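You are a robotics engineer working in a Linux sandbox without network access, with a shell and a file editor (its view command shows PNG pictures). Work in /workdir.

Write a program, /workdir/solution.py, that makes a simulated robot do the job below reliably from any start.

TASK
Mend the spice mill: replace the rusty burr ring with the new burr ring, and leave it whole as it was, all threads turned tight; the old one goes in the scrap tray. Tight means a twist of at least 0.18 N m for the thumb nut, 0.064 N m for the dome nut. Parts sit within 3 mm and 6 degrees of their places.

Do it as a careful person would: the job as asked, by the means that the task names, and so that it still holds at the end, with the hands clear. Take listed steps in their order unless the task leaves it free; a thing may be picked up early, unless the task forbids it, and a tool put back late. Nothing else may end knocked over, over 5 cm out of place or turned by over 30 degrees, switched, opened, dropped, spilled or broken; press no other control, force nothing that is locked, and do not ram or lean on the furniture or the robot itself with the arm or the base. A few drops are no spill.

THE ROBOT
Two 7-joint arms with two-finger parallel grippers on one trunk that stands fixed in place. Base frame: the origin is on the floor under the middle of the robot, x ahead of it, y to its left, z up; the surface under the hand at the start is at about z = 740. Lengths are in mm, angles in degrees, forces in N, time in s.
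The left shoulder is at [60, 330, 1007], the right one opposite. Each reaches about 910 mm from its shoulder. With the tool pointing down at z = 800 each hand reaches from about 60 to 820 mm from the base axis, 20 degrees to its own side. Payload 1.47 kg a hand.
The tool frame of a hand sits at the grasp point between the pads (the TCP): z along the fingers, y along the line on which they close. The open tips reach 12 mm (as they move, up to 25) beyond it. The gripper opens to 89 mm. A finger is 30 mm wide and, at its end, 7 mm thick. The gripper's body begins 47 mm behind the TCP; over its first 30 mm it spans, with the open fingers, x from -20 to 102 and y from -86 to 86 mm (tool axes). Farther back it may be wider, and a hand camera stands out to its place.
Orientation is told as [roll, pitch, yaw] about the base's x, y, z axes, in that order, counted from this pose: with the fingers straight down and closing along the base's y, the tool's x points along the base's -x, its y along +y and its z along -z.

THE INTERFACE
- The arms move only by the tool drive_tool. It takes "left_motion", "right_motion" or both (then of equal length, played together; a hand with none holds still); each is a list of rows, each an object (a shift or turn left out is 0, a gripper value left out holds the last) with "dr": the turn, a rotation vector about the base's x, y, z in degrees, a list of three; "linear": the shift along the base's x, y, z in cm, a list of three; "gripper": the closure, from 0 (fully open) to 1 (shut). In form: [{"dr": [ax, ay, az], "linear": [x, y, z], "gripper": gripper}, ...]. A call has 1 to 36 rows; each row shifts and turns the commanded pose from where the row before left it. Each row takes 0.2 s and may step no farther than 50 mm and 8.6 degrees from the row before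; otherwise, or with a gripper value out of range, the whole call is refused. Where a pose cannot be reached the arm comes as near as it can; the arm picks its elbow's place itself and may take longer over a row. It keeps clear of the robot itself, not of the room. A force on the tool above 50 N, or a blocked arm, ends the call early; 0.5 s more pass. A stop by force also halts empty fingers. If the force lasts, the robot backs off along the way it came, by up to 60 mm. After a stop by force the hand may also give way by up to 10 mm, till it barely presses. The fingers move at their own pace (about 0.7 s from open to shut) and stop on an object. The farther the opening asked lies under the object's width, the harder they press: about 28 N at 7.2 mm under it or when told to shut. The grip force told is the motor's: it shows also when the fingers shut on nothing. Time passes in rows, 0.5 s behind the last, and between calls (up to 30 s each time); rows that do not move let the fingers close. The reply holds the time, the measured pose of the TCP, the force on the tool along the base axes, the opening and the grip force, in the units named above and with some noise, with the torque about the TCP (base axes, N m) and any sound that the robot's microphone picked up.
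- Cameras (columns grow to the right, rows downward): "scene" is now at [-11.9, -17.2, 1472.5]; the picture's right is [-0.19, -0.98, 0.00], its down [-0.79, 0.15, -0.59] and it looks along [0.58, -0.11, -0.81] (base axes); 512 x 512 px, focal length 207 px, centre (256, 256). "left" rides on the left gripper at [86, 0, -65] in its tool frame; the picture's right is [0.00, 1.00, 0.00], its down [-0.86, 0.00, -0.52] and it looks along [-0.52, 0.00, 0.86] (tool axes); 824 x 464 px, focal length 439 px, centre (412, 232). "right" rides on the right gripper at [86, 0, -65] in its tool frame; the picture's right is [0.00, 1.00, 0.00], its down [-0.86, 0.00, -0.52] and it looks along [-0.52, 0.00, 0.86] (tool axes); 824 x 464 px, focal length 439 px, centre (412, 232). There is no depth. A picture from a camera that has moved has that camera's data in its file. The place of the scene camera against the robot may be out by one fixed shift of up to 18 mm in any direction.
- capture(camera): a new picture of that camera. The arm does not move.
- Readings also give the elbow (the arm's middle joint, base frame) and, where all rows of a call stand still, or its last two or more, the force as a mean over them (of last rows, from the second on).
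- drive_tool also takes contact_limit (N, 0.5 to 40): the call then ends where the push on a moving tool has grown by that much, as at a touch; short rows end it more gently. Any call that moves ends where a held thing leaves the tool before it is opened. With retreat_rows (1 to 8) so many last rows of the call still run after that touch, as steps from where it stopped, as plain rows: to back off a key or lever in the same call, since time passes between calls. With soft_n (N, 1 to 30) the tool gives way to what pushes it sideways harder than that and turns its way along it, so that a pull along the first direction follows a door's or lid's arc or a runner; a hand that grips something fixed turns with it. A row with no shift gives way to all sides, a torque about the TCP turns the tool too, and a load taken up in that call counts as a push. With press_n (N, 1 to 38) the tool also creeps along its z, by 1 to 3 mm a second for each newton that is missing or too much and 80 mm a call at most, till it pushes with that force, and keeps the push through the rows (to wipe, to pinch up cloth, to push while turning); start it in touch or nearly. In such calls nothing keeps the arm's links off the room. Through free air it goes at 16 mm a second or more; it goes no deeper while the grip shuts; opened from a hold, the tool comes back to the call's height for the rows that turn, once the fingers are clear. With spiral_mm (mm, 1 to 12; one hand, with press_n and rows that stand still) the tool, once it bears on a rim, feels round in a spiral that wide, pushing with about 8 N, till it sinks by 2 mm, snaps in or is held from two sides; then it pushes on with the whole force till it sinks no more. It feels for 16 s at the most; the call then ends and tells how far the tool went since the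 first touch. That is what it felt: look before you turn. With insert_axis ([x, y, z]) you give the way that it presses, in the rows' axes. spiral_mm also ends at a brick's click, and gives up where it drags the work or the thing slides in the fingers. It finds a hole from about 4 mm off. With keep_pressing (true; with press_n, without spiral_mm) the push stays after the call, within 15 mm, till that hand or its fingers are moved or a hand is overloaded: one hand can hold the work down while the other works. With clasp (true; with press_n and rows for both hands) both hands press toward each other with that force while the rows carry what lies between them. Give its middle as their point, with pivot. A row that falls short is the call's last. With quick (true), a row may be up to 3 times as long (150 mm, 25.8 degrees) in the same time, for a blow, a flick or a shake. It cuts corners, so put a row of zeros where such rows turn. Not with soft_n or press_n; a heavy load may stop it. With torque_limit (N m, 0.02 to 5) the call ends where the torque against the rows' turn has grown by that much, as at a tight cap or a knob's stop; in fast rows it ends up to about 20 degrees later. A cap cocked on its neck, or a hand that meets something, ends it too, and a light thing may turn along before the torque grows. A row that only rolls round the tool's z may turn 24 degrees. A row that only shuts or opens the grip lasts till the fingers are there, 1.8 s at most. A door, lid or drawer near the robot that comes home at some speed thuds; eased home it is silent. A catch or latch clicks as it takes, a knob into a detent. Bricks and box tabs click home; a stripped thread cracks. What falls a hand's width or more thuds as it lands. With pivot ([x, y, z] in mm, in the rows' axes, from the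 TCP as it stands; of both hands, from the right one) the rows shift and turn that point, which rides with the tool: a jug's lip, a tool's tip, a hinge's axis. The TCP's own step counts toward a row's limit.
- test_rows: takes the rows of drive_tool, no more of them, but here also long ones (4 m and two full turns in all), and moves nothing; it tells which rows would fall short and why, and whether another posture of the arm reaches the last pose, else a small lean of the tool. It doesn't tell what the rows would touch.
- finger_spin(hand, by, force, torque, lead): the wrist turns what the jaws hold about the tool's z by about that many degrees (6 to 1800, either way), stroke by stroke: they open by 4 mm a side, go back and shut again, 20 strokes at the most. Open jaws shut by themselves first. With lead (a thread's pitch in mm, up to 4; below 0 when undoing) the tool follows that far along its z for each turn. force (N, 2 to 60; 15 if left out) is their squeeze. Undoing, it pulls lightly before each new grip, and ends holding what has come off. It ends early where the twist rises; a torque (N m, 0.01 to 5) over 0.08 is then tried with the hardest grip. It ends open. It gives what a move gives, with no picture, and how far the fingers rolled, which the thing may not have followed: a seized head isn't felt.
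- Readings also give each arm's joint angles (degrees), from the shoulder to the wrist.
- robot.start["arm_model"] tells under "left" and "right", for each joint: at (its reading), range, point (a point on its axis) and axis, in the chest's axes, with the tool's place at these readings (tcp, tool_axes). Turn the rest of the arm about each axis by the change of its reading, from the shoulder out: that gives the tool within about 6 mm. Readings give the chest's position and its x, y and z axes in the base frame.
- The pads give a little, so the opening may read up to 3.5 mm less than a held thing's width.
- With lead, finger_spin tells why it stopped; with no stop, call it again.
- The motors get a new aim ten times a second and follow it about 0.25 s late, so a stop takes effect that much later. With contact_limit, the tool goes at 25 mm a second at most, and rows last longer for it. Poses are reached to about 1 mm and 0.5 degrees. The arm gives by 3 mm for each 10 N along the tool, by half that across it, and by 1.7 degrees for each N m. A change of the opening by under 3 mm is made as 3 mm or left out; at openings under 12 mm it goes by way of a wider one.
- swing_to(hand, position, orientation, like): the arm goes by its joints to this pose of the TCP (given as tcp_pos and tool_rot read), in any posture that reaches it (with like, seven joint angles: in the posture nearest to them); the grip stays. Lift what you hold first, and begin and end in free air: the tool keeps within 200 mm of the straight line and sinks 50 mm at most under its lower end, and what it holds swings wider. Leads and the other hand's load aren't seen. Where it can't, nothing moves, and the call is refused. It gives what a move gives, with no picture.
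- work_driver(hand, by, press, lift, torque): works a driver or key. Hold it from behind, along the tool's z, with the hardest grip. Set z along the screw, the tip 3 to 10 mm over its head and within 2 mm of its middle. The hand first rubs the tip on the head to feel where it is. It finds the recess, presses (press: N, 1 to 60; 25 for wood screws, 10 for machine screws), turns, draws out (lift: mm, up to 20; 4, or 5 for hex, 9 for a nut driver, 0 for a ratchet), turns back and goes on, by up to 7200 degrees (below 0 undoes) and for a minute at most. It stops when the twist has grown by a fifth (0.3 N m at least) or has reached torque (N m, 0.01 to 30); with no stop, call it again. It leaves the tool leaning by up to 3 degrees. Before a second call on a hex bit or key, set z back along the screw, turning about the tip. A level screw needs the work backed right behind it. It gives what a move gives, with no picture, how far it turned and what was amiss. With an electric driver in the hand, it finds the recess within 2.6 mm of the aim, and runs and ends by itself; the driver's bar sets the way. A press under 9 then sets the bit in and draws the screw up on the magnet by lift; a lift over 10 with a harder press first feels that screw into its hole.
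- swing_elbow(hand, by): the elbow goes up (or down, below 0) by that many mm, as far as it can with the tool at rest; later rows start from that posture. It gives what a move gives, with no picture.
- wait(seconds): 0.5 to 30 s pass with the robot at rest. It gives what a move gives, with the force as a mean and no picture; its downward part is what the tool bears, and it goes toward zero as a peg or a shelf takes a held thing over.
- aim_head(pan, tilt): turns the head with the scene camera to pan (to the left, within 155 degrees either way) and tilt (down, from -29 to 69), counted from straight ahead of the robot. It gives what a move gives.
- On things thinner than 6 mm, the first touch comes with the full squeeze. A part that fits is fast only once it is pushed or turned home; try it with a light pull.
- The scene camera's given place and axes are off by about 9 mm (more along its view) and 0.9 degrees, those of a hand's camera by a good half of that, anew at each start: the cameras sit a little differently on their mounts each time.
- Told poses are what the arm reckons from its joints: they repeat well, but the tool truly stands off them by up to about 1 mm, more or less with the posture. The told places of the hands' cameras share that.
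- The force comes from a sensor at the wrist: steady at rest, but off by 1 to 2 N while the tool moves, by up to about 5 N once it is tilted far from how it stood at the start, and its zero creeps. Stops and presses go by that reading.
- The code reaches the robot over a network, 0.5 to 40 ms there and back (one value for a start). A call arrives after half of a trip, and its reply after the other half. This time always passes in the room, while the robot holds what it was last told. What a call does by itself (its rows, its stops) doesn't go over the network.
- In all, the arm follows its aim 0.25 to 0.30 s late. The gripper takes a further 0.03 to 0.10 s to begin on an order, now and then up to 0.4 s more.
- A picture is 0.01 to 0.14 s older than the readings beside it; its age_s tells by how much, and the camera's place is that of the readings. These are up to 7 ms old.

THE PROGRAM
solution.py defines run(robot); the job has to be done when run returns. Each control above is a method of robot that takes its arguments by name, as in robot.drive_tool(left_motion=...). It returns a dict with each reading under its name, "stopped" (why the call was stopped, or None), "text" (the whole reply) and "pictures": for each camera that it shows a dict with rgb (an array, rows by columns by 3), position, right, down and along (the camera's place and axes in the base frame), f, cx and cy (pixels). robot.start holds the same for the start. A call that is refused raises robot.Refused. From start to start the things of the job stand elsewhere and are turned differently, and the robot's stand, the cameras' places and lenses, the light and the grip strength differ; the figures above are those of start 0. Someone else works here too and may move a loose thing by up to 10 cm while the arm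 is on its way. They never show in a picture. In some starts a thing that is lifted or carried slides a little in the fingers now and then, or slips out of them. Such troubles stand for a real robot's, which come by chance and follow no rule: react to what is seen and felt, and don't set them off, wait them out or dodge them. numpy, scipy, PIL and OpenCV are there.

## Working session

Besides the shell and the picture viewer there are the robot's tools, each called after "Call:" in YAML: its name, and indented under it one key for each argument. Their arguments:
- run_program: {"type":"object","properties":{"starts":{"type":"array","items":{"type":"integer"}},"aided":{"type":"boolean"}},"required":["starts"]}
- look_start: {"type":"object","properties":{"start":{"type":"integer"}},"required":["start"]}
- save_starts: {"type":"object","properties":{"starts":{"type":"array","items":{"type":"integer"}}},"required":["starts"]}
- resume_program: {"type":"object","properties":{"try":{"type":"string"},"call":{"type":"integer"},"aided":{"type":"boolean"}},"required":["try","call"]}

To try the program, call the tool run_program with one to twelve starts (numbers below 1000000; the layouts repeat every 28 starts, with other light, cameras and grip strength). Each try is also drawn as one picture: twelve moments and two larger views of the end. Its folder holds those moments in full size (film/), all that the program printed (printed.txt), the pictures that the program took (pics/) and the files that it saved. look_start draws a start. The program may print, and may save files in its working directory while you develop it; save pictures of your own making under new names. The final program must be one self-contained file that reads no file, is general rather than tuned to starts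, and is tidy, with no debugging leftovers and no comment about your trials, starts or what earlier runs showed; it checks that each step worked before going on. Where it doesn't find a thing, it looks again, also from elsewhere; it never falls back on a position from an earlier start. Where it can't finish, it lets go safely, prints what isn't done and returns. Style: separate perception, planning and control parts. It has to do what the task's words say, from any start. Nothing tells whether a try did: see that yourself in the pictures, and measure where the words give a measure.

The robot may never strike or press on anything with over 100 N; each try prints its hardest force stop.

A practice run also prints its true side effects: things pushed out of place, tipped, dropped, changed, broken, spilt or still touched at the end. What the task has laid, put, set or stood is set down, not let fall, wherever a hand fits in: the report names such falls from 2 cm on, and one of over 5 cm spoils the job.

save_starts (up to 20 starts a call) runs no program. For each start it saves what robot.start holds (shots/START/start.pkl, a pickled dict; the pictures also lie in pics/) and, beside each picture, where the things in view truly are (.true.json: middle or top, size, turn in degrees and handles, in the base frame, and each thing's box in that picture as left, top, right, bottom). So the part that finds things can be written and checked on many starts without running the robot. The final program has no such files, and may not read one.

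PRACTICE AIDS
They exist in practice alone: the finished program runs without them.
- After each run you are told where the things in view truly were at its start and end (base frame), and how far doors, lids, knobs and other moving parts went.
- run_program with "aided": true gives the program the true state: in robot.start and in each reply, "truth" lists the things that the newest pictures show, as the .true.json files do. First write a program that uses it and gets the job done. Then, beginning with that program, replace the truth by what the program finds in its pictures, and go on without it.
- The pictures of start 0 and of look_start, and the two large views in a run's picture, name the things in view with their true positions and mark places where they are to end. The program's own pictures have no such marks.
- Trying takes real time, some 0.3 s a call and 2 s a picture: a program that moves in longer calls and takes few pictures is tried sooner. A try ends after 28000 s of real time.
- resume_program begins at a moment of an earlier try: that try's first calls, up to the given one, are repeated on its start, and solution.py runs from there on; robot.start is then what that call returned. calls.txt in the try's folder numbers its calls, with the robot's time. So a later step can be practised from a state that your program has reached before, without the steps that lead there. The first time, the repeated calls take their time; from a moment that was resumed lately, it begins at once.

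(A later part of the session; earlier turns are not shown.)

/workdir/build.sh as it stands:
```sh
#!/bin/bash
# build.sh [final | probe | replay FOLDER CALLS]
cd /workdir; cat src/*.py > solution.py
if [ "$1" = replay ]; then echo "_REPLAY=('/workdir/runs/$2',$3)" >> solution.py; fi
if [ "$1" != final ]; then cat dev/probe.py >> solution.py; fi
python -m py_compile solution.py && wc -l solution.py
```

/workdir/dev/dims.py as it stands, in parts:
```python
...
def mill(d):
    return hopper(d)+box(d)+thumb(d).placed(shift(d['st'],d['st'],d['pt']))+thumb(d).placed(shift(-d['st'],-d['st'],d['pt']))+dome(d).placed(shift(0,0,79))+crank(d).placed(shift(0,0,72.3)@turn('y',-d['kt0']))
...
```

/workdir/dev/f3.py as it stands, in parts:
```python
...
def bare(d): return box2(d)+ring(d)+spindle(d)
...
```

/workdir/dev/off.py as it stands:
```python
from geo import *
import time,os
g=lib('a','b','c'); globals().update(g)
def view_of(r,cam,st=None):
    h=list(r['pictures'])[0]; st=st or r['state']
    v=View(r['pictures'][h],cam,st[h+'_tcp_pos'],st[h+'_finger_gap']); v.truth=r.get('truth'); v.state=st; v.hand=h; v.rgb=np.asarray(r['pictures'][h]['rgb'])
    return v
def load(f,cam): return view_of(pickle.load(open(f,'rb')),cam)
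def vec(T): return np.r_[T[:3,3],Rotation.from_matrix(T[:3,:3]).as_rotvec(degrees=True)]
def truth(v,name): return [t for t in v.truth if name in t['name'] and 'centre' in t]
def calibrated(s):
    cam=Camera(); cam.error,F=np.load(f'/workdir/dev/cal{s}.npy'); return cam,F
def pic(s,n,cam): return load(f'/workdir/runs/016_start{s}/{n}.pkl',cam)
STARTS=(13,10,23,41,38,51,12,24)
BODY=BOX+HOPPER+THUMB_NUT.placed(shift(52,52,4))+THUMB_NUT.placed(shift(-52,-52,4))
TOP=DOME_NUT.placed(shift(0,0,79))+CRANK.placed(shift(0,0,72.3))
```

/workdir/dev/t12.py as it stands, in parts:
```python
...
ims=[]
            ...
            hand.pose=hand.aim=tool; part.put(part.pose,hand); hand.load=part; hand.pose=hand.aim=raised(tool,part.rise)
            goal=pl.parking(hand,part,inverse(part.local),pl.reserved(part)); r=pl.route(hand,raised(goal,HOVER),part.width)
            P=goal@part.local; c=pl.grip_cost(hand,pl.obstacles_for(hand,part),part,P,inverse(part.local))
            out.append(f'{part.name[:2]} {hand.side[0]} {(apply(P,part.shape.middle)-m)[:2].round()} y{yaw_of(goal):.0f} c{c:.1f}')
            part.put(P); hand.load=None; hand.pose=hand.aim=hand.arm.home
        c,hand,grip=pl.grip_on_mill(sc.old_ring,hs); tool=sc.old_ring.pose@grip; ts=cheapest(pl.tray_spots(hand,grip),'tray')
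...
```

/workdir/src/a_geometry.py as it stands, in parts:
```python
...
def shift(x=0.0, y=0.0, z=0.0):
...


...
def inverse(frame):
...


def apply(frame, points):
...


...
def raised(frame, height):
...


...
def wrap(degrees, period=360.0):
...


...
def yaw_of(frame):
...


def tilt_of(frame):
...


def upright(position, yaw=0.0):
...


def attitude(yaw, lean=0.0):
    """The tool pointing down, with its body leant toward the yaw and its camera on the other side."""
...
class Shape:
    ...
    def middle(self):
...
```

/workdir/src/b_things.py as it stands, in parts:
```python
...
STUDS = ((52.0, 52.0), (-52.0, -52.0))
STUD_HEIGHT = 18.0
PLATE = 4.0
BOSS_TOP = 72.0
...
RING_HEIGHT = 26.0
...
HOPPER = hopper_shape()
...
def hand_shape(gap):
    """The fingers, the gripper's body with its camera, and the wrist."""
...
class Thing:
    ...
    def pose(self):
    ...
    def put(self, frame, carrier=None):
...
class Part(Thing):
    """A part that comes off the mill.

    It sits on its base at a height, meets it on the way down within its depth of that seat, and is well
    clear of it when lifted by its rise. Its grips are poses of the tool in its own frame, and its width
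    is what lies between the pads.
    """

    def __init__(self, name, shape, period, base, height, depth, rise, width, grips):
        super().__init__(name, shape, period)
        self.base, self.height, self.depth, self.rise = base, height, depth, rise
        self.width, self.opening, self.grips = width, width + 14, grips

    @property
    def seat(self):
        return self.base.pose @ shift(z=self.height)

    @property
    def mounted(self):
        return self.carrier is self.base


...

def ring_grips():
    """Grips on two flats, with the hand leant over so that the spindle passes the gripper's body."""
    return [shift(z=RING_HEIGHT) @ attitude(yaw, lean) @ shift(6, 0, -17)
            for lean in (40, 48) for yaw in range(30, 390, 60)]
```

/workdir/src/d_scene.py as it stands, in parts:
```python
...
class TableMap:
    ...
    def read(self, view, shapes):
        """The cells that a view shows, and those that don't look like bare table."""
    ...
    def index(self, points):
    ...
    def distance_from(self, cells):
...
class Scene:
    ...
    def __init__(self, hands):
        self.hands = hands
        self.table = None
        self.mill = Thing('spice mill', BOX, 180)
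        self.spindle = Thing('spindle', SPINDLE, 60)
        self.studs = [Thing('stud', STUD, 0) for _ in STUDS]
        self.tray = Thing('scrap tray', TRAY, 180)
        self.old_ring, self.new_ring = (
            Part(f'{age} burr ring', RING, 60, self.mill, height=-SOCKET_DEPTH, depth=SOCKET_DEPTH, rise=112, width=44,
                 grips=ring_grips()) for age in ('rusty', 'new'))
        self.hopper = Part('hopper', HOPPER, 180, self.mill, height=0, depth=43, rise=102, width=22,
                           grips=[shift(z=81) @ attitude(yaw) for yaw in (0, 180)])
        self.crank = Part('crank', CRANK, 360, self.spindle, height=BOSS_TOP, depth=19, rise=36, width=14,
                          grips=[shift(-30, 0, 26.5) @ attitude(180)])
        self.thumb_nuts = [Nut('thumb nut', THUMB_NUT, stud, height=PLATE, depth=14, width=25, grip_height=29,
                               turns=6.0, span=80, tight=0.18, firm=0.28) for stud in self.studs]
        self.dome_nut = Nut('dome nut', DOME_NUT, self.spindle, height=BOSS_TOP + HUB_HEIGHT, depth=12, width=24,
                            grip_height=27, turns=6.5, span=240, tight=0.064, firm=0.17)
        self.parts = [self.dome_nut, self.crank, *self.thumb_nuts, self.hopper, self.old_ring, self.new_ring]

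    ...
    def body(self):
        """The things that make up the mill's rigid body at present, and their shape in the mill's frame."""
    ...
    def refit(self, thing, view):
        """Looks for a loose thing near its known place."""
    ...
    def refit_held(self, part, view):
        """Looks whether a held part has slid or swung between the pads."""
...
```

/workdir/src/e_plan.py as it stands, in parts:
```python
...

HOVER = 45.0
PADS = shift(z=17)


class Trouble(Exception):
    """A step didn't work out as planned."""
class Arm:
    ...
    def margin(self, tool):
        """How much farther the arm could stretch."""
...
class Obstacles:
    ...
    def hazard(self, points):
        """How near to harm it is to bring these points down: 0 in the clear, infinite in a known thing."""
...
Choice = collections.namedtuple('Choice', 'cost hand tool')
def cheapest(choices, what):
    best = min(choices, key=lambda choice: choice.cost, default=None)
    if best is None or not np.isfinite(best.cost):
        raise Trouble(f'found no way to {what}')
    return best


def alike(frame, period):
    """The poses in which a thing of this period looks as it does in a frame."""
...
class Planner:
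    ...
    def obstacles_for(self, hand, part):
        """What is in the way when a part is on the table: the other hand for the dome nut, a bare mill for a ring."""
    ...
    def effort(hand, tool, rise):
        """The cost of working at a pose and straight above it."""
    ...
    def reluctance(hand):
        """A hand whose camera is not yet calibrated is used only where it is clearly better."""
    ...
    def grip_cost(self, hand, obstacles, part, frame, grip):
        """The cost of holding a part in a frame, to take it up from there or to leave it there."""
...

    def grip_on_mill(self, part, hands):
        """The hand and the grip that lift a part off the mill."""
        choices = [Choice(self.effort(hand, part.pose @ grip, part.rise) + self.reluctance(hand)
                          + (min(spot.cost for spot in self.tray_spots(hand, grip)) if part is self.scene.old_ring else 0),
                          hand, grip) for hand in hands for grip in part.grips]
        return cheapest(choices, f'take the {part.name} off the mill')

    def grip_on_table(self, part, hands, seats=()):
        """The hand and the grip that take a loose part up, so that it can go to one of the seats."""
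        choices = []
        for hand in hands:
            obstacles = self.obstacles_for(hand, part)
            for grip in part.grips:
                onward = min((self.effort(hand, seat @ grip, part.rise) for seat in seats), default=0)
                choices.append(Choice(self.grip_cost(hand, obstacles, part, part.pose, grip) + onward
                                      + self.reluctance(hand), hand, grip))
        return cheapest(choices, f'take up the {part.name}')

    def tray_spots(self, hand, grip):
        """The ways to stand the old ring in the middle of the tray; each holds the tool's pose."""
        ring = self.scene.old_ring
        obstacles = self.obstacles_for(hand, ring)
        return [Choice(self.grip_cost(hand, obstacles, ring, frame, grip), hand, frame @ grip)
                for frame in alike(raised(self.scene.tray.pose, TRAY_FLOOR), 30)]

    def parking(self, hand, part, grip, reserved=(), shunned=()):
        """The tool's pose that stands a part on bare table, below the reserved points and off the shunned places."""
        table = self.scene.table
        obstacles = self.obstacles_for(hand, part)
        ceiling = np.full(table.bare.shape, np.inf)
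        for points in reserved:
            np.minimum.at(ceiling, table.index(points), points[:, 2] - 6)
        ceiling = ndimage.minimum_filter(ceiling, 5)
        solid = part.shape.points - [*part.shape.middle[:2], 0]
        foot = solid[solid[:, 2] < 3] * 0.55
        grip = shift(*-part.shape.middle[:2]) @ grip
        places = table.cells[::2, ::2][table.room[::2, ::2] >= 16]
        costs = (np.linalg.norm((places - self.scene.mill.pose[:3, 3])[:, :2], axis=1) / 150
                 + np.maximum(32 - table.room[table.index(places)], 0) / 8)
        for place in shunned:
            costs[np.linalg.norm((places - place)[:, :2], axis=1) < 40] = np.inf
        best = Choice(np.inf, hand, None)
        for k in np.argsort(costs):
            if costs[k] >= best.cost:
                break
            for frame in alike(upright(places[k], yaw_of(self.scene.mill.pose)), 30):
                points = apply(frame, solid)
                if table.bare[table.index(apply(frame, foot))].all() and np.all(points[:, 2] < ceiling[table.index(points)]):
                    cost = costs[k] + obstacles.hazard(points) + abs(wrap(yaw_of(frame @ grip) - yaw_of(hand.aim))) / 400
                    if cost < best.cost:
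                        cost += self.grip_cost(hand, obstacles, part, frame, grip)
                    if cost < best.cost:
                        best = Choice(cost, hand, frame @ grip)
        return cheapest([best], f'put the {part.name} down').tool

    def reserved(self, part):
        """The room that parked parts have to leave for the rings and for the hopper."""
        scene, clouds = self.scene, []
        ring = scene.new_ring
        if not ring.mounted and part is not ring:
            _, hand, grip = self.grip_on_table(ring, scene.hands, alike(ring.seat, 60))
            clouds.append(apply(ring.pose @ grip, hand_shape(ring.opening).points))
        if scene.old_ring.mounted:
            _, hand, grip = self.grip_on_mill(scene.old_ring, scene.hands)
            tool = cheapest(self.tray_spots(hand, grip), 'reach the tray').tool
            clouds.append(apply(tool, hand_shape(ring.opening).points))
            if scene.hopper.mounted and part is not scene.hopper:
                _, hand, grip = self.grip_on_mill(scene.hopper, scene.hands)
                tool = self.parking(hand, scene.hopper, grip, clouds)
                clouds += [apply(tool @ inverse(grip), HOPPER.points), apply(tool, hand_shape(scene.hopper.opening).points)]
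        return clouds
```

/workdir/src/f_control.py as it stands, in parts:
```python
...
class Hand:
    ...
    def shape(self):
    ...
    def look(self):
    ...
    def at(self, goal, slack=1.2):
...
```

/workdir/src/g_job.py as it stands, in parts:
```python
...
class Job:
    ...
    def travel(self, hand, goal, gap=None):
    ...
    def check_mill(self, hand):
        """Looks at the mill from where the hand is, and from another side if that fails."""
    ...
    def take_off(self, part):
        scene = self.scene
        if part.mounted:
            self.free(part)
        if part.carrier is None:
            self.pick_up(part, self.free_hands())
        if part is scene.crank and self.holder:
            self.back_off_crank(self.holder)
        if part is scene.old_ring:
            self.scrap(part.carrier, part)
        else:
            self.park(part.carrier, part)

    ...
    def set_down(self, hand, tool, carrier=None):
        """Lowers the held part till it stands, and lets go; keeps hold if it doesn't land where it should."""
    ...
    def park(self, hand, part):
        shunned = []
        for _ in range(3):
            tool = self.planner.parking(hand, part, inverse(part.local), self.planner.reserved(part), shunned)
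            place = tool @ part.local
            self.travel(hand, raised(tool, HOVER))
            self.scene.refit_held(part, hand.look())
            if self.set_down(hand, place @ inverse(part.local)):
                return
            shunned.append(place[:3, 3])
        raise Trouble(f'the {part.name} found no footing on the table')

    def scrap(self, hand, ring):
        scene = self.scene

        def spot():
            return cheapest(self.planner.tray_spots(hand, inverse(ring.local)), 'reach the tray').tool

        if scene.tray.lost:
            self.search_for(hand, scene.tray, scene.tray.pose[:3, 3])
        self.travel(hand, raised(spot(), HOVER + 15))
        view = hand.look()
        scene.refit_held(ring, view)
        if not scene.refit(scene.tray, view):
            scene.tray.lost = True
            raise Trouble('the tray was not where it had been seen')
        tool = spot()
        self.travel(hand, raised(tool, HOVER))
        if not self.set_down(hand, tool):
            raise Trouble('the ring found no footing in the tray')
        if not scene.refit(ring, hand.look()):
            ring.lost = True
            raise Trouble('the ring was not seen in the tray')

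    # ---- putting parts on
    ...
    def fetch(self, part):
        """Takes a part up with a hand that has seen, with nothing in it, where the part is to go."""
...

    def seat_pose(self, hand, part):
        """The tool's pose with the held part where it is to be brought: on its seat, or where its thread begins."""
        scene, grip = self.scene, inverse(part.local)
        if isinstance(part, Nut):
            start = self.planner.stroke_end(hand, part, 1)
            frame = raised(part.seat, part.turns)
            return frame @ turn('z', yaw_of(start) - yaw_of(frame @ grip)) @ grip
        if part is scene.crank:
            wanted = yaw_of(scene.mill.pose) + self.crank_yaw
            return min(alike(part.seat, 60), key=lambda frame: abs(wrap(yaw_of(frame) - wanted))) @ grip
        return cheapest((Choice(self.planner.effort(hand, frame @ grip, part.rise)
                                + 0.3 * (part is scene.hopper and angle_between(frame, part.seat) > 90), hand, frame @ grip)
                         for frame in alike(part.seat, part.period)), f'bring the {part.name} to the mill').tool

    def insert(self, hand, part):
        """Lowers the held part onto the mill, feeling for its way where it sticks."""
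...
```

```bash
cd /workdir && python - <<'EOF'
import re
p='src/b_things.py'; s=open(p).read()
s=s.replace('''    clear of it when lifted by its rise. Its grips are poses of the tool in its own frame, and its width
    is what lies between the pads.
    """

    def __init__(self, name, shape, period, base, height, depth, rise, width, grips):
        super().__init__(name, shape, period)
        self.base, self.height, self.depth, self.rise = base, height, depth, rise
        self.width, self.opening, self.grips = width, width + 14, grips
''','''    clear of it when lifted by its rise. Its grips are poses of the tool in its own frame, and its width
    is what lies between the pads. Spare grips can move it about, but not bring it to its seat.
    """

    def __init__(self, name, shape, period, base, height, depth, rise, width, grips, spare_grips=()):
        super().__init__(name, shape, period)
        self.base, self.height, self.depth, self.rise = base, height, depth, rise
        self.width, self.opening, self.grips, self.spare_grips = width, width + 14, grips, spare_grips
''')
s=s[:s.index('def ring_grips')]+'''def ring_grips(leans, offset):
    """Grips on two flats of a ring. Only with the hand leant well over does the spindle pass the gripper's body."""
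    return [shift(z=RING_HEIGHT) @ attitude(yaw, lean) @ shift(*offset) for lean in leans for yaw in range(30, 390, 60)]
'''
s=s.replace("STUD_HEIGHT = 18.0\n","LEDGES = ((-40.0, 40.0), (40.0, -40.0))\nSTUD_HEIGHT = 18.0\n")
open(p,'w').write(s)
p='src/d_scene.py'; s=open(p).read()
s=s.replace("grips=ring_grips()) for age in ('rusty', 'new'))","grips=ring_grips((40, 48), (6, 0, -17)), spare_grips=ring_grips((0, 15, 28), (0, 0, -10)))\n            for age in ('rusty', 'new'))")
open(p,'w').write(s)
p='src/e_plan.py'; s=open(p).read()
a=s.index("    def grip_on_table"); b=s.index("    def tray_spots")
s=s[:a]+'''    def grip_on_table(self, part, hands, seats=()):
        """The hand and the grip that take a loose part up, so that it can go to one of the seats."""
        choices = []
        for hand in hands:
            obstacles = self.obstacles_for(hand, part)
            onward = [(grip, min((self.effort(hand, seat @ grip, part.rise) for seat in seats), default=0))
                      for grip in part.grips]
            onward += [(grip, DETOUR if seats else 0) for grip in part.spare_grips]
            choices += [Choice(self.grip_cost(hand, obstacles, part, part.pose, grip) + cost + self.reluctance(hand),
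                               hand, grip) for grip, cost in onward if np.isfinite(cost)]
        return cheapest(choices, f'take up the {part.name}')

    def ledge(self, hand, grip):
        """The tool's pose that stands the new ring on a free corner of the mill's box."""
        ring = self.scene.new_ring
        obstacles = self.obstacles_for(hand, ring)
        frames = [frame for ledge in LEDGES for frame in alike(self.scene.mill.pose @ shift(*ledge), 60)]
        return cheapest((Choice(self.grip_cost(hand, obstacles, ring, frame, grip) + frame[0, 3] / 100, hand, frame @ grip)
                         for frame in frames), 'stand the ring on the box').tool

'''+s[b:]
s=s.replace("HOVER = 45.0\n","HOVER = 45.0\nDETOUR = 4.0\n")
open(p,'w').write(s)
p='src/g_job.py'; s=open(p).read()
s=s.replace('''        if part.carrier is None:
            self.fetch(part)
        hand = part.carrier
        self.insert(hand, part)
''','''        if part.carrier is None:
            self.fetch(part)
        if part is scene.new_ring and tilt_of(part.local) > 145:
            self.change_grip(part.carrier, part)
        hand = part.carrier
        self.insert(hand, part)
''')
s=s.replace('''    def seat_pose(self, hand, part):''','''    def change_grip(self, hand, ring):
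        """Stands the ring on the mill's box, where there is room for a grip that lets the spindle by."""
        self.travel(hand, raised(self.planner.ledge(hand, inverse(ring.local)), HOVER))
        self.scene.refit_held(ring, self.check_mill(hand))
        if not self.set_down(hand, self.planner.ledge(hand, inverse(ring.local))):
            raise Trouble('the ring found no footing on the box')
        self.fetch(ring)

    def seat_pose(self, hand, part):''')
open(p,'w').write(s)
p='dev/t12.py'; s=open(p).read()
s=s.replace("""c{c:.1f}')
    except""","""c{c:.1f} L{180-tilt_of(grip):.0f}')
        if tilt_of(grip)>145:
            t=pl.ledge(hand,grip); sc.new_ring.put(t@inverse(grip)); c,hand,grip=pl.grip_on_table(sc.new_ring,hs,alike(sc.new_ring.seat,60)); out.append(f'ledge {(sc.new_ring.pose[:3,3]-m).round()} {hand.side[0]} y{yaw_of(sc.new_ring.pose@grip):.0f} c{c:.1f} L{180-tilt_of(grip):.0f}')
    except""")
open(p,'w').write(s)
EOF
cd dev; nproc; (for k in "0 1 2 3 4 5 6" "7 8 9 10 11 12 13" "14 15 16 17 18 19 20" "21 22 23 24 25 26 27"; do OMP_NUM_THREADS=1 python t12.py $k > /tmp/t12_${k:0:2}.txt 2>&1 & done; wait) 2>&1 | tail -3; cat /tmp/t12_* | cut -c1-330
```

```text
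2
bash: line 311: /tmp/t12_${k:0:2}.txt: ambiguous redirect
bash: line 311: /tmp/t12_${k:0:2}.txt: ambiguous redirect
14 m[605.  20.] r[158.  11.]|Wl hold0.0|do l [104. 120.] y-150 c0.0|cr l [ -72. -128.] y30 c0.0|th l [ -64. -136.] y-155 c0.6|th l [-56. 120.] y55 c0.6|ho l [-168.   80.] y-180 c0.0|old l y90 c0.3 tray y-140|new l y-178 c4.7 L15|ledge [-40.  40.   0.] l y90 c0.2 L48|18s
15 m[505. 170.] r[212.  64.]|Wl hold0.0|do l [128.  64.] y-140 c0.0|cr l [  72. -128.] y-210 c0.0|th l [ -72. -144.] y-155 c0.1|th l [112. 112.] y85 c0.0|ho l [168. -48.] y-180 c0.0|old l y90 c1.0 tray y-132|new l y-238 c0.2 L40|5s
16 m[705. 170.] r[155.  25.]|Wl hold0.3|TROUBLE found no way to take up the new burr ring|0s
17 m[605. 120.] r[  4. 152.]|Wl hold0.0|do l [120. 104.] y-111 c0.1|cr l [ -56. -136.] y30 c0.0|th l [128.  40.] y-155 c0.3|th l [  48. -128.] y-245 c0.2|ho l [-168.   72.] y-180 c0.0|old l y90 c0.5 tray y-149|new l y-211 c2.1 L40|12s
18 m[655. 120.] r[-147.  -22.]|Wl hold0.1|do l [ 96. 120.] y-139 c0.5|cr l [ -56. -136.] y30 c0.0|th l [-224.  -24.] y-95 c0.2|th l [-56. 120.] y55 c0.6|ho l [-168.   88.] y-180 c0.0|old l y90 c0.3 tray y60|new l y-111 c0.4 L40|29s
19 m[655. -30.] r[-207.   -2.]|Wr hold0.0|do r [  64. -144.] y-123 c0.0|cr r [ -16. -144.] y-210 c0.1|th l [-136.    0.] y25 c0.0|th l [-104.  120.] y85 c0.0|ho r [-200.  112.] y-180 c0.0|old l y90 c0.1 tray y56|new l y-120 c0.4 L40|28s
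20 m[555.  20.] r[ 138. -111.]|Wl hold0.3|do l [ 80. 128.] y-242 c0.0|cr l [-120. -128.] y-180 c0.0|th l [128.   0.] y-155 c0.4|th l [136.  96.] y85 c0.0|ho l [-152.   96.] y-180 c0.0|old l y90 c0.6 tray y-110|new l y-250 c0.8 L40|16s
21 m[555. 120.] r[ 127. -128.]|Wl hold0.0|do l [ 80. 128.] y-143 c0.1|cr l [152.  24.] y-180 c0.0|th l [128. -48.] y-155 c0.0|th l [ -64. -128.] y55 c0.0|ho l [-168.   72.] y-180 c0.0|old l y-150 c0.7 tray y51|new l y-136 c0.1 L40|9s
22 m[505.  70.] r[168. -99.]|Wl hold0.1|do l [120. 104.] y-120 c0.0|cr l [  72. -128.] y-210 c0.0|th l [ -72. -144.] y-155 c0.0|th l [184.  96.] y85 c0.0|ho l [160.   8.] y-180 c0.0|old l y90 c0.8 tray y-129|new l y-171 c0.9 L40|6s
23 m[605. 120.] r[150.   2.]|Wl hold0.0|do l [120. 104.] y-111 c0.1|cr l [-112. -136.] y-180 c0.0|th l [   0. -128.] y-245 c0.2|th l [  48. -128.] y55 c0.6|ho l [-152.   96.] y-180 c0.0|old l y90 c0.6 tray y-124|new l y-167 c4.0 L15|ledge [-40.  40.   0.] l y90 c0.4 L48|12s
24 m[555. 120.] r[237. -19.]|Wl hold0.0|do l [ 64. 120.] y-143 c0.6|cr l [  72. -128.] y-210 c0.0|th l [128.  -8.] y-155 c0.0|th l [ -64. -128.] y55 c0.0|ho l [152.  80.] y-180 c0.0|old l y-150 c0.7 tray y-121|new l y-144 c0.1 L40|13s
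25 m[555. 170.] r[155.  70.]|Wl hold0.0|do l [104. 120.] y-258 c0.0|cr l [152.  -8.] y-180 c0.0|th l [ 104. -120.] y-95 c0.0|th l [   0. -128.] y-245 c0.2|ho l [-168.   72.] y-180 c0.0|old l y90 c0.9 tray y79|new l y82 c0.1 L40|8s
26 m[655.  70.] r[  -6. -125.]|Wl hold0.0|do l [ 80. 128.] y-144 c0.2|cr l [ -96. -144.] y-150 c0.6|th l [-224. -144.] y-125 c0.0|th l [-56. 120.] y55 c0.6|ho l [-152.   80.] y-180 c0.0|old l y90 c0.9 tray y60|new l y-135 c0.2 L40|40s
27 m[555.  20.] r[223.   9.]|Wl hold0.3|do l [128.  48.] y-152 c0.0|cr l [112. 112.] y-180 c0.0|th l [ -72. -144.] y-155 c0.0|th l [   0. -128.] y-245 c0.2|ho l [-168.   80.] y-180 c0.0|old l y90 c0.5 tray y60|new l y-169 c0.3 L40|7s
```

```bash
cd /workdir/dev && cat > t13.py <<'EOF'
exec(open('t12.py').read().split("    out=[f'{i} m")[0]+"""
    ring=sc.new_ring; o=[]; ring.spare_grips=()
    for lean,off,dz in ((0,0,-10),(15,0,-10),(22,0,-12),(28,0,-10),(28,4,-17),(28,2,-13),(34,4,-15),(-15,0,-10),(-28,0,-10),(-40,0,-14)):
        ring.grips=[shift(z=RING_HEIGHT) @ attitude(yaw, lean) @ shift(off, 0, dz) for yaw in range(30,390,60)]
        hs[1].camera.calibrated=True
        try: c=pl.grip_on_table(ring,hs); o.append('%d/%d:%s%.1f'%(lean,off,c.hand.side[0],c.cost))
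        except Trouble: o.append('%d/%d:----'%(lean,off))
    print(i,m[:2],n['centre'][:2]-m[:2],n['yaw'],*o)
    ims.append(np.zeros((5,5,3),np.uint8))
""")
EOF
python t13.py 16 3 4 10 14 23 2>&1 | cut -c1-260
```

```text
16 [705. 170.] [155.  25.] -179.0 0/0:---- 15/0:---- 22/0:l6.6 28/0:---- 28/4:l1.3 28/2:---- 34/4:---- -15/0:---- -28/0:---- -40/0:----
3 [605.  20.] [133.  49.] 30.0 0/0:l6.0 15/0:l0.6 22/0:---- 28/0:---- 28/4:---- 28/2:---- 34/4:---- -15/0:---- -28/0:---- -40/0:----
4 [655. -30.] [157. -42.] 75.0 0/0:---- 15/0:---- 22/0:r1.5 28/0:r1.0 28/4:r0.6 28/2:r1.0 34/4:---- -15/0:---- -28/0:r1.2 -40/0:----
10 [605. 170.] [163. -42.] -129.0 0/0:---- 15/0:l0.0 22/0:l0.0 28/0:l0.7 28/4:l0.1 28/2:l0.7 34/4:l1.2 -15/0:l8.0 -28/0:l9.0 -40/0:----
14 [605.  20.] [158.  11.] -88.0 0/0:---- 15/0:l0.7 22/0:l0.0 28/0:---- 28/4:l0.6 28/2:l0.8 34/4:---- -15/0:l1.8 -28/0:l0.6 -40/0:----
23 [605. 120.] [150.   2.] -137.0 0/0:l5.9 15/0:l0.0 22/0:l0.1 28/0:---- 28/4:l0.3 28/2:---- 34/4:---- -15/0:l7.6 -28/0:---- -40/0:----
```

```bash
cd /workdir && python - <<'EOF'
p='src/b_things.py'; s=open(p).read()
s=s[:s.index('def ring_grips')]+'''def ring_grips(*leans):
    """Grips on two flats of a ring. Only with the hand leant well over does the spindle pass the gripper's body."""
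    return [shift(z=RING_HEIGHT) @ attitude(yaw, lean) @ shift(0.15 * min(lean, 40), 0, max(-10 - lean / 4, -17))
            for lean in leans for yaw in range(30, 390, 60)]
'''
open(p,'w').write(s)
p='src/d_scene.py'; s=open(p).read()
s=s.replace("grips=ring_grips((40, 48), (6, 0, -17)), spare_grips=ring_grips((0, 15, 28), (0, 0, -10)))\n            for age in ('rusty', 'new'))","grips=ring_grips(40, 48), spare_grips=ring_grips(0, 14, 21, 25, 29)) for age in ('rusty', 'new'))")
open(p,'w').write(s)
EOF
cd dev; (OMP_NUM_THREADS=1 python t12.py 0 1 2 3 4 5 6 > /tmp/t12_a.txt 2>&1 & OMP_NUM_THREADS=1 python t12.py 7 8 9 10 11 12 13 16 > /tmp/t12_b.txt 2>&1 ; wait); cat /tmp/t12_a.txt /tmp/t12_b.txt | sed 's/  */ /g' | cut -c1-330
```

```text
0 m[555. -30.] r[173. -19.]|Wl hold0.6|do l [128. 80.] y-126 c0.0|cr l [ -56. -136.] y30 c0.0|th l [-112. 112.] y-185 c0.2|th l [ 80. 128.] y-245 c0.0|ho l [-152. 16.] y-180 c0.0|old l y90 c0.2 tray y60|new l y-237 c1.1 L40|10s
1 m[555. 20.] r[262. 15.]|Wl hold0.3|do l [128. 48.] y-152 c0.0|cr l [112. 112.] y-180 c0.0|th l [ -72. -144.] y-155 c0.0|th l [-128. -112.] y85 c0.0|ho l [-152. 112.] y-180 c0.0|old l y90 c0.6 tray y-125|new l y-236 c0.3 L48|14s
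2 m[555. 170.] r[ 26. -134.]|Wl hold0.0|do l [112. 112.] y-138 c0.0|cr l [ 120. -112.] y-180 c0.0|th l [ -72. -144.] y-155 c0.0|th l [176. 104.] y85 c0.0|ho l [168. 8.] y-180 c0.0|old l y90 c0.8 tray y60|new l y-141 c0.3 L40|6s
3 m[605. 20.] r[133. 49.]|Wl hold0.0|TROUBLE found no way to put the hopper down|4s
4 m[655. -30.] r[157. -42.]|Wr hold0.0|do r [ 64. -144.] y-123 c0.0|cr r [-112. -144.] y-180 c0.0|th l [-64. 120.] y55 c0.6|th l [ 80. 128.] y-245 c0.9|ho r [-168. 80.] y-180 c0.0|old l y90 c0.2 tray y56|new r y-195 c4.5 L29|ledge [-40. 40. 0.] l y90 c0.0 L48|20s
5 m[605. 170.] r[-143. -14.]|Wl hold0.0|do l [104. 120.] y-136 c0.1|cr l [ 56. -136.] y-210 c0.0|th l [128. 40.] y-155 c0.0|th l [ -64. -128.] y55 c0.0|ho l [-152. 88.] y-180 c0.0|old l y-150 c0.6 tray y56|new l y-109 c1.2 L40|14s
6 m[605. 20.] r[216. 54.]|Wl hold0.0|do l [104. 120.] y-150 c0.0|cr l [ -56. -136.] y30 c0.0|th l [-56. 120.] y55 c0.6|th l [ -48. -144.] y25 c0.6|ho l [-168. 64.] y-180 c0.0|old l y90 c0.4 tray y71|new l y-164 c0.2 L40|19s
7 m[605. -30.] r[222. -39.]|Wl hold0.3|do l [104. 120.] y-153 c0.2|cr l [-112. -144.] y-180 c0.0|th l [-224. -136.] y-125 c0.0|th l [-56. 120.] y55 c0.6|ho l [-152. 88.] y-180 c0.0|old l y90 c0.4 tray y-124|new r y-121 c2.7 L48|22s
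8 m[655. 170.] r[170. -90.]|Wl hold0.1|do l [ 96. 120.] y-135 c0.9|cr l [-112. -136.] y-180 c0.0|th l [ 0. -128.] y-245 c0.2|th l [-56. 120.] y55 c0.6|ho l [-152. 88.] y-180 c0.0|old l y90 c0.6 tray y64|new l y-162 c0.2 L40|23s
9 m[555. 20.] r[ 127. -101.]|Wl hold0.3|do l [ 80. 128.] y-242 c0.0|cr l [-120. -128.] y-180 c0.0|th l [128. 0.] y-155 c0.4|th l [ 0. -128.] y-245 c0.2|ho l [168. 88.] y-180 c0.6|old l y-150 c1.0 tray y-93|new r y-106 c2.8 L40|17s
10 m[605. 170.] r[163. -42.]|Wl hold0.0|do l [104. 120.] y-136 c0.1|cr l [ 56. -136.] y-210 c0.0|th l [128. 40.] y-155 c0.0|th l [ -64. -128.] y55 c0.0|ho l [-168. 56.] y-180 c0.0|old l y-150 c0.6 tray y78|new l y-219 c4.0 L14|ledge [-40. 40. 0.] l y90 c0.5 L48|5s
11 m[655. -30.] r[138. 123.]|Wr hold0.0|do r [ 64. -144.] y-123 c0.0|cr r [ -16. -144.] y-210 c0.1|th l [ 56. 128.] y-125 c0.3|th l [-232. -16.] y-245 c0.0|ho r [-168. 80.] y-180 c0.0|old l y90 c0.5 tray y86|new l y-215 c1.6 L40|21s
12 m[605. 120.] r[156. 30.]|Wl hold0.0|do l [120. 104.] y-111 c0.1|cr l [-120. -128.] y-180 c0.0|th l [ 0. -128.] y-245 c0.2|th l [ 48. -128.] y55 c0.6|ho l [-152. 96.] y-180 c0.0|old l y90 c0.6 tray y-109|new l y-261 c0.6 L40|14s
13 m[555. 20.] r[191. -68.]|Wl hold0.3|do l [128. 48.] y-152 c0.0|cr l [112. 112.] y-180 c0.0|th l [-160. -8.] y-95 c0.2|th l [ -56. -136.] y55 c0.0|ho l [-168. 88.] y-180 c0.0|old l y90 c0.4 tray y60|new l y-163 c0.1 L40|6s
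16 m[705. 170.] r[155. 25.]|Wl hold0.3|do l [ 40. 128.] y-224 c1.6|cr l [ -56. -136.] y30 c0.0|th l [-80. 128.] y-35 c0.6|th l [ -48. -144.] y25 c0.7|ho l [-176. 48.] y-180 c0.0|old l y90 c0.3 tray y71|new l y-209 c5.2 L29|ledge [-40. 40. 0.] l y90 c0.0 L48|28s
```

```bash
cd /workdir && python - <<'EOF'
import json,glob
for f in glob.glob('shots/3/pics/*scene*.true.json'):
    tj=json.load(open(f)); tj=tj['things'] if isinstance(tj,dict) else tj
    for t in tj:
        if 'centre' in t: print(t['name'],t['centre'],t.get('size'),t.get('yaw'))
EOF
ls shots/3/pics
```

```text
spice drawer [605.0, 45.0, 771.0] [60.0, 126.0, 43.0] -180.0
burr spindle [605.0, 20.0, 861.0] [29.0, 29.0, 102.0] -180.0
new burr ring [738.0, 69.0, 753.0] [44.0, 51.0, 26.0] 30.0
hopper [605.0, 20.0, 858.0] [130.0, 130.0, 72.0] -180.0
crank handle [563.0, 20.0, 912.0] [102.0, 24.0, 40.0] -180.0
thumb nut [657.0, 72.0, 833.0] [26.0, 26.0, 14.0] -180.0
thumb nut [553.0, -32.0, 833.0] [26.0, 26.0, 14.0] -180.0
dome nut [605.0, 20.0, 911.0] [24.0, 24.0, 20.0] -180.0
rusty burr ring [605.0, 20.0, 823.0] [44.0, 51.0, 26.0] 180.0
scrap tray [414.0, 8.0, 753.0] [120.0, 100.0, 26.0] -167.0
spice mill box [605.0, 20.0, 790.0] [160.0, 160.0, 100.0] -180.0
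000_left.json
000_left.png
000_left.true.json
000_right.json
000_right.png
000_right.true.json
000_scene.json
000_scene.png
000_scene.true.json
```

Call:
look_start:
  start: 3

```text
time: 0.0
left_tcp_pos: [360.8, 151.4, 1082.4]
left_tool_rot: [0.0, 0.0, 0.0]
left_contact_force: [0.0, 0.0, 0.0]
left_torque: [-0.01, 0.01, 0.0]
left_finger_gap: 88.8
left_grip_force: 0.0
left_joint angles: [49.2, -25.8, -14.3, 121.9, -6.2, 83.3, -143.0]
left_elbow: [16.0, 400.0, 1293.0]
right_tcp_pos: [372.5, -121.6, 1175.9]
right_tool_rot: [0.0, 0.0, -0.2]
right_contact_force: [0.0, 0.0, 0.0]
right_torque: [0.01, 0.01, 0.0]
right_finger_gap: 88.8
right_grip_force: 0.1
right_joint angles: [56.5, -17.1, -17.7, 98.9, -5.2, 97.4, -141.0]
right_elbow: [52.2, -371.0, 1302.0]
chest position: [-0.0, -0.3, 1007.0]
chest axes: [[1.0, 0.0, 0.0], [0.0, 1.0, 0.0], [0.0, 0.0, 1.0]]
head pan, tilt: [-4.8, 53.8]
pictures: runs/018_start3/pics/000_scene.png, runs/018_start3/pics/000_right.png, runs/018_start3/pics/000_left.png
```

View /workdir/runs/018_start3/pics/000_scene.png

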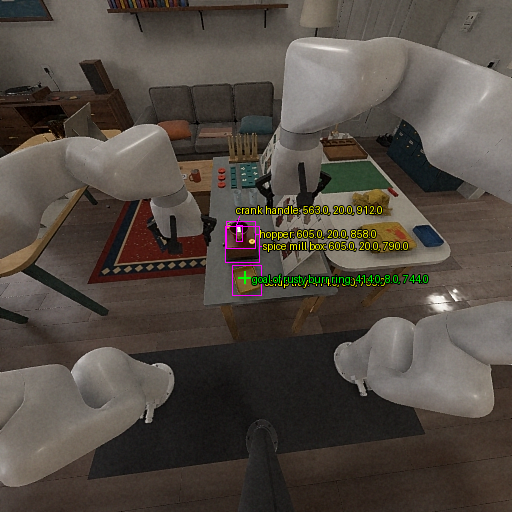

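View /workdir/runs/018_start3/pics/000_left.png

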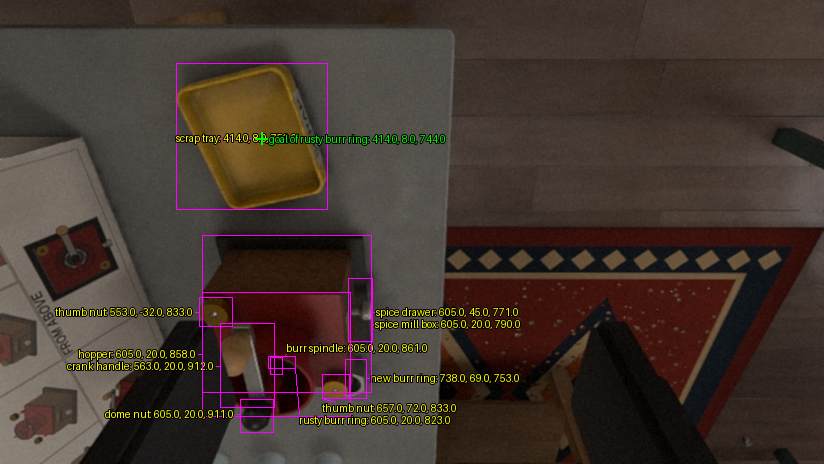

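```bash
cd /workdir && python - <<'EOF'
p='src/e_plan.py'; s=open(p).read()
a=s.index("    def grip_on_mill"); b=s.index("    def grip_on_table")
s=s[:a]+'''    def grip_on_mill(self, part, hands):
        """The hand and the grip that lift a part off the mill and can take it to where it goes."""
        scene = self.scene
        choices = [Choice(self.effort(hand, part.pose @ grip, part.rise) + self.reluctance(hand), hand, grip)
                   for hand in hands for grip in part.grips]
        best = Choice(np.inf, None, None)
        for cost, hand, grip in sorted(choices, key=lambda choice: choice.cost):
            if cost >= best.cost:
                break
            if part is scene.old_ring:
                cost += min(spot.cost for spot in self.tray_spots(hand, grip))
            if part is scene.hopper:
                cost += max(self.parking(hand, part, grip, self.reserved(part)).cost - 3, 0)
            best = min(best, Choice(cost, hand, grip), key=lambda choice: choice.cost)
        return cheapest([best], f'take the {part.name} off the mill')

'''+s[b:]
s=s.replace('''        """The tool's pose that stands a part on bare table, below the reserved points and off the shunned places."""''','''        """The best way to stand a part on bare table, below the reserved points and off the shunned places."""''')
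s=s.replace("        return cheapest([best], f'put the {part.name} down').tool\n","        return best\n")
s=s.replace("tool = self.parking(hand, scene.hopper, grip, clouds)","tool = self.parking(hand, scene.hopper, grip, clouds).tool")
open(p,'w').write(s)
p='src/g_job.py'; s=open(p).read()
s=s.replace("""            tool = self.planner.parking(hand, part, inverse(part.local), self.planner.reserved(part), shunned)
""","""            spot = self.planner.parking(hand, part, inverse(part.local), self.planner.reserved(part), shunned)
            tool = cheapest([spot], f'put the {part.name} down').tool
""")
open(p,'w').write(s)
p='dev/t12.py'; s=open(p).read()
s=s.replace("goal=pl.parking(hand,part,inverse(part.local),pl.reserved(part));","goal=cheapest([pl.parking(hand,part,inverse(part.local),pl.reserved(part))],'park '+part.name).tool;")
open(p,'w').write(s)
EOF
cd dev; OMP_NUM_THREADS=1 python t12.py 3 | sed 's/  */ /g' | cut -c1-330
```

```text
3 m[605. 20.] r[133. 49.]|Wl hold0.0|do l [104. 120.] y-270 c0.0|cr l [-120. -112.] y-180 c0.0|th l [-128. 96.] y-155 c0.1|th l [ -16. -128.] y-245 c0.3|ho r [ 144. -120.] y-210 c8.0|old r y-210 c0.4 tray y-47|new l y-180 c4.6 L14|ledge [-40. 40. 0.] r y-210 c0.0 L40|92s
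```

```bash
cd /workdir && python - <<'EOF'
p='src/e_plan.py'; s=open(p).read()
a=s.index("    def parking")
s=s[:a]+'''    def parking(self, hand, part, grip, reserved=(), shunned=()):
        """The best way to stand a part on bare table, below the reserved points and off the shunned places."""
        table = self.scene.table
        obstacles = self.obstacles_for(hand, part)
        ceiling = np.full(table.bare.shape, np.inf)
        for points in reserved:
            np.minimum.at(ceiling, table.index(points), points[:, 2] - 6)
        ceiling = ndimage.minimum_filter(ceiling, 5)
        solid = part.shape.points - [*part.shape.middle[:2], 0]
        grip = shift(*-part.shape.middle[:2]) @ grip
        width = np.ptp(solid[:, :2], axis=0).min() / 2
        fits = (table.room >= max(16, 0.4 * width)) & (table.distance_from(obstacles.tight > table.height) >= width)
        places = table.cells[::2, ::2][fits[::2, ::2]]
        costs = (np.linalg.norm((places - self.scene.mill.pose[:3, 3])[:, :2], axis=1) / 150
                 + np.maximum(max(32, width) - table.room[table.index(places)], 0) / 10)
        for place in shunned:
            costs[np.linalg.norm((places - place)[:, :2], axis=1) < 40] = np.inf
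        best = Choice(np.inf, hand, None)
        for k in np.argsort(costs):
            if costs[k] >= best.cost:
                break
            if hand.arm.margin(pose(places[k]) @ grip) < -25:
                continue
            for frame in alike(upright(places[k], yaw_of(self.scene.mill.pose)), 15 if width > 30 else 30):
                points = apply(frame, solid)
                if np.all(points[:, 2] < ceiling[table.index(points)]):
                    cost = costs[k] + obstacles.hazard(points) + abs(wrap(yaw_of(frame @ grip) - yaw_of(hand.aim))) / 400
                    if cost < best.cost:
                        cost += self.grip_cost(hand, obstacles, part, frame, grip)
                    if cost < best.cost:
                        best = Choice(cost, hand, frame @ grip)
        return best

    def reserved(self, part):
        """The room that a parked part has to leave for the rings and for the hopper."""
        scene, clouds = self.scene, []
        ring, hopper = scene.new_ring, scene.hopper
        if not ring.mounted and part is not ring:
            _, hand, grip = self.grip_on_table(ring, scene.hands, alike(ring.seat, 60))
            clouds.append(apply(ring.pose @ grip, hand_shape(ring.opening).points))
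        if scene.old_ring.mounted and hopper.mounted and part is not hopper:
            _, hand, grip = self.grip_on_mill(hopper, scene.hands)
            tool = self.parking(hand, hopper, grip, clouds).tool
            clouds += [apply(tool @ inverse(grip), HOPPER.points), apply(tool, hand_shape(hopper.opening).points)]
            _, hand, grip = self.grip_on_mill(scene.old_ring, scene.hands)
            clouds.append(apply(cheapest(self.tray_spots(hand, grip), 'reach the tray').tool, hand_shape(ring.opening).points))
        return clouds
'''
open(p,'w').write(s)
EOF
cd dev; (OMP_NUM_THREADS=1 python t12.py 3 4 5 6 7 8 9 > /tmp/t12_a.txt 2>&1 & OMP_NUM_THREADS=1 python t12.py 10 11 16 18 19 26 > /tmp/t12_b.txt 2>&1 ; wait); cat /tmp/t12_a.txt /tmp/t12_b.txt | sed 's/  */ /g' | cut -c1-330
```

```text
3 m[605. 20.] r[133. 49.]|Wl hold0.0|do l [104. 120.] y-270 c0.0|cr l [-120. 112.] y-180 c0.1|th l [ -24. -128.] y-245 c0.2|th l [-224. 80.] y85 c0.3|ho l [-144. -128.] y-165 c0.0|old l y90 c0.6 tray y-107|new l y-180 c4.6 L14|ledge [-40. 40. 0.] l y90 c0.2 L48|12s
4 m[655. -30.] r[157. -42.]|Wr hold0.0|do r [ 64. -144.] y-123 c0.0|cr r [-112. -144.] y-180 c0.0|th l [-64. 120.] y55 c0.6|th l [ 80. 128.] y-245 c0.9|ho r [-168. 80.] y-180 c0.0|old l y90 c0.2 tray y56|new r y-195 c4.5 L29|ledge [-40. 40. 0.] l y90 c0.0 L48|5s
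5 m[605. 170.] r[-143. -14.]|Wl hold0.0|do l [104. 120.] y-136 c0.1|cr l [ 56. -136.] y-210 c0.0|th l [128. 40.] y-155 c0.0|th l [ -64. -128.] y55 c0.0|ho l [-160. 88.] y-180 c0.0|old l y-150 c0.6 tray y56|new l y-109 c1.2 L40|11s
6 m[605. 20.] r[216. 54.]|Wl hold0.0|do l [104. 120.] y-150 c0.0|cr l [ -56. -136.] y30 c0.0|th l [-56. 120.] y55 c0.6|th l [120. 56.] y-185 c0.9|ho l [-168. 64.] y-180 c0.0|old l y90 c0.4 tray y71|new l y-164 c0.2 L40|8s
7 m[605. -30.] r[222. -39.]|Wl hold0.3|do l [104. 120.] y-153 c0.2|cr l [-112. -144.] y-180 c0.0|th l [-224. -136.] y-125 c0.0|th l [-56. 120.] y55 c0.6|ho l [-160. 88.] y-180 c0.0|old l y90 c0.4 tray y-124|new r y-121 c2.7 L48|7s
8 m[655. 170.] r[170. -90.]|Wl hold0.1|do l [ 88. 128.] y-255 c0.3|cr l [-112. -136.] y-180 c0.0|th l [ 0. -128.] y-245 c0.2|th l [-56. 120.] y55 c0.6|ho l [-160. 88.] y-180 c0.0|old l y90 c0.6 tray y64|new l y-162 c0.2 L40|9s
9 m[555. 20.] r[ 127. -101.]|Wl hold0.3|do l [ 80. 128.] y-242 c0.0|cr l [-120. -128.] y-180 c0.0|th l [128. 0.] y-155 c0.4|th l [ 0. -128.] y-245 c0.2|ho l [168. 88.] y-180 c0.6|old l y-150 c1.0 tray y-93|new r y-106 c2.8 L40|14s
10 m[605. 170.] r[163. -42.]|Wl hold0.0|do l [104. 120.] y-136 c0.1|cr l [ 56. -136.] y-210 c0.0|th l [128. 40.] y-155 c0.0|th l [ -64. -128.] y55 c0.0|ho l [-168. 56.] y-180 c0.0|old l y-150 c0.6 tray y78|new l y-219 c4.0 L14|ledge [-40. 40. 0.] l y90 c0.5 L48|5s
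11 m[655. -30.] r[138. 123.]|Wr hold0.0|do r [ 64. -144.] y-123 c0.0|cr r [ -16. -144.] y-210 c0.1|th l [ 56. 128.] y-125 c0.3|th l [-56. 120.] y55 c0.6|ho r [-168. 64.] y-180 c0.0|old l y90 c0.5 tray y86|new l y-215 c1.6 L40|5s
16 m[705. 170.] r[155. 25.]|Wl hold0.3|do l [ 40. 128.] y-224 c1.6|cr l [ -56. -136.] y30 c0.0|th l [-80. 128.] y-35 c0.6|th l [-144. 136.] y85 c0.0|ho l [-160. 48.] y-180 c0.0|old l y90 c0.3 tray y71|new l y-209 c5.2 L29|ledge [-40. 40. 0.] l y90 c0.0 L48|7s
18 m[655. 120.] r[-147. -22.]|Wl hold0.1|do l [ 96. 120.] y-139 c0.5|cr l [ -56. -136.] y30 c0.0|th l [-224. -24.] y-95 c0.2|th l [-56. 120.] y55 c0.6|ho l [-168. 88.] y-180 c0.0|old l y90 c0.3 tray y60|new l y-111 c0.4 L40|7s
19 m[655. -30.] r[-207. -2.]|Wr hold0.0|do r [ 64. -144.] y-123 c0.0|cr r [ -16. -144.] y-210 c0.1|th l [-136. 0.] y25 c0.0|th l [-104. 120.] y85 c0.0|ho r [-200. 112.] y-180 c0.0|old l y90 c0.1 tray y56|new l y-120 c0.4 L40|6s
26 m[655. 70.] r[ -6. -125.]|Wl hold0.0|do l [ 80. 128.] y-144 c0.2|cr l [ -96. -144.] y-150 c0.6|th l [-224. -144.] y-125 c0.0|th l [-56. 120.] y55 c0.6|ho l [-160. 80.] y-180 c0.0|old l y90 c0.9 tray y60|new l y-135 c0.2 L40|5s
```

```bash
cd /workdir && python - <<'EOF'
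p='src/g_job.py'; s=open(p).read()
s=s.replace('''        if not scene.refit(ring, hand.look()):
            ring.lost = True
            raise Trouble('the ring was not seen in the tray')
''','')
open(p,'w').write(s)
EOF
./build.sh probe
```

```text
2043 solution.py
```

Call:
run_program:
  starts: [13]
  aided: true

```text
start 13: the program ran to its end; ended at 833 s after 518 calls; force stops 0; side effects: none; picture: runs/019_start13/film.png
truly, at the start (base frame, mm): spice drawer middle [555.0, 45.0, 771.0], turned -180.0 degrees; burr spindle middle [555.0, 20.0, 861.0], turned -180.0 degrees; new burr ring middle [746.0, -48.0, 753.0], turned 47.0 degrees; hopper middle [555.0, 20.0, 858.0], turned -180.0 degrees; crank handle middle [513.0, 20.0, 912.0], turned -180.0 degrees; thumb nut middle [607.0, 72.0, 833.0], turned -180.0 degrees; thumb nut middle [503.0, -32.0, 833.0], turned -180.0 degrees; dome nut middle [555.0, 20.0, 911.0], turned -180.0 degrees; rusty burr ring middle [555.0, 20.0, 823.0], turned -180.0 degrees; scrap tray top [386.0, -81.0, 744.0], turned 180.0 degrees; spice mill box middle [555.0, 20.0, 790.0], turned -180.0 degrees; mill leaflet middle [575.0, -258.0, 873.0], turned -180.0 degrees; scrap tray middle [386.0, -81.0, 753.0], turned 180.0 degrees
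truly, at the end (base frame, mm): burr spindle middle [555.0, 20.0, 861.0], turned -176.0 degrees; new burr ring middle [746.0, -48.0, 753.0], turned 47.0 degrees; hopper middle [555.0, 19.0, 858.0], turned 180.0 degrees; crank handle middle [659.0, 140.0, 760.0], turned 180.0 degrees; dome nut middle [683.0, 67.0, 750.0], turned -126.0 degrees; rusty burr ring middle [555.0, 20.0, 823.0], turned -180.0 degrees; scrap tray top [386.0, -81.0, 744.0], turned 180.0 degrees; mill leaflet middle [575.0, -258.0, 873.0], turned -180.0 degrees
[439] Trying to take off the hopper: the hopper slipped out of the fingers.
[458] Trying to take off the hopper: the left hand did not get where it was sent.
[477] Trying to take off the hopper: the left hand did not get where it was sent.
[495] Trying to take off the hopper: the left hand did not get where it was sent.
[514] Trying to take off the hopper: the left hand did not get where it was sent.
[518] Not done: take off the hopper; take off the rusty burr ring; put on the new burr ring; put on the hopper; put on the thumb nut; put on the thumb nut; put on the crank; put on the dome nut; clear the hands
[518] t=833
```

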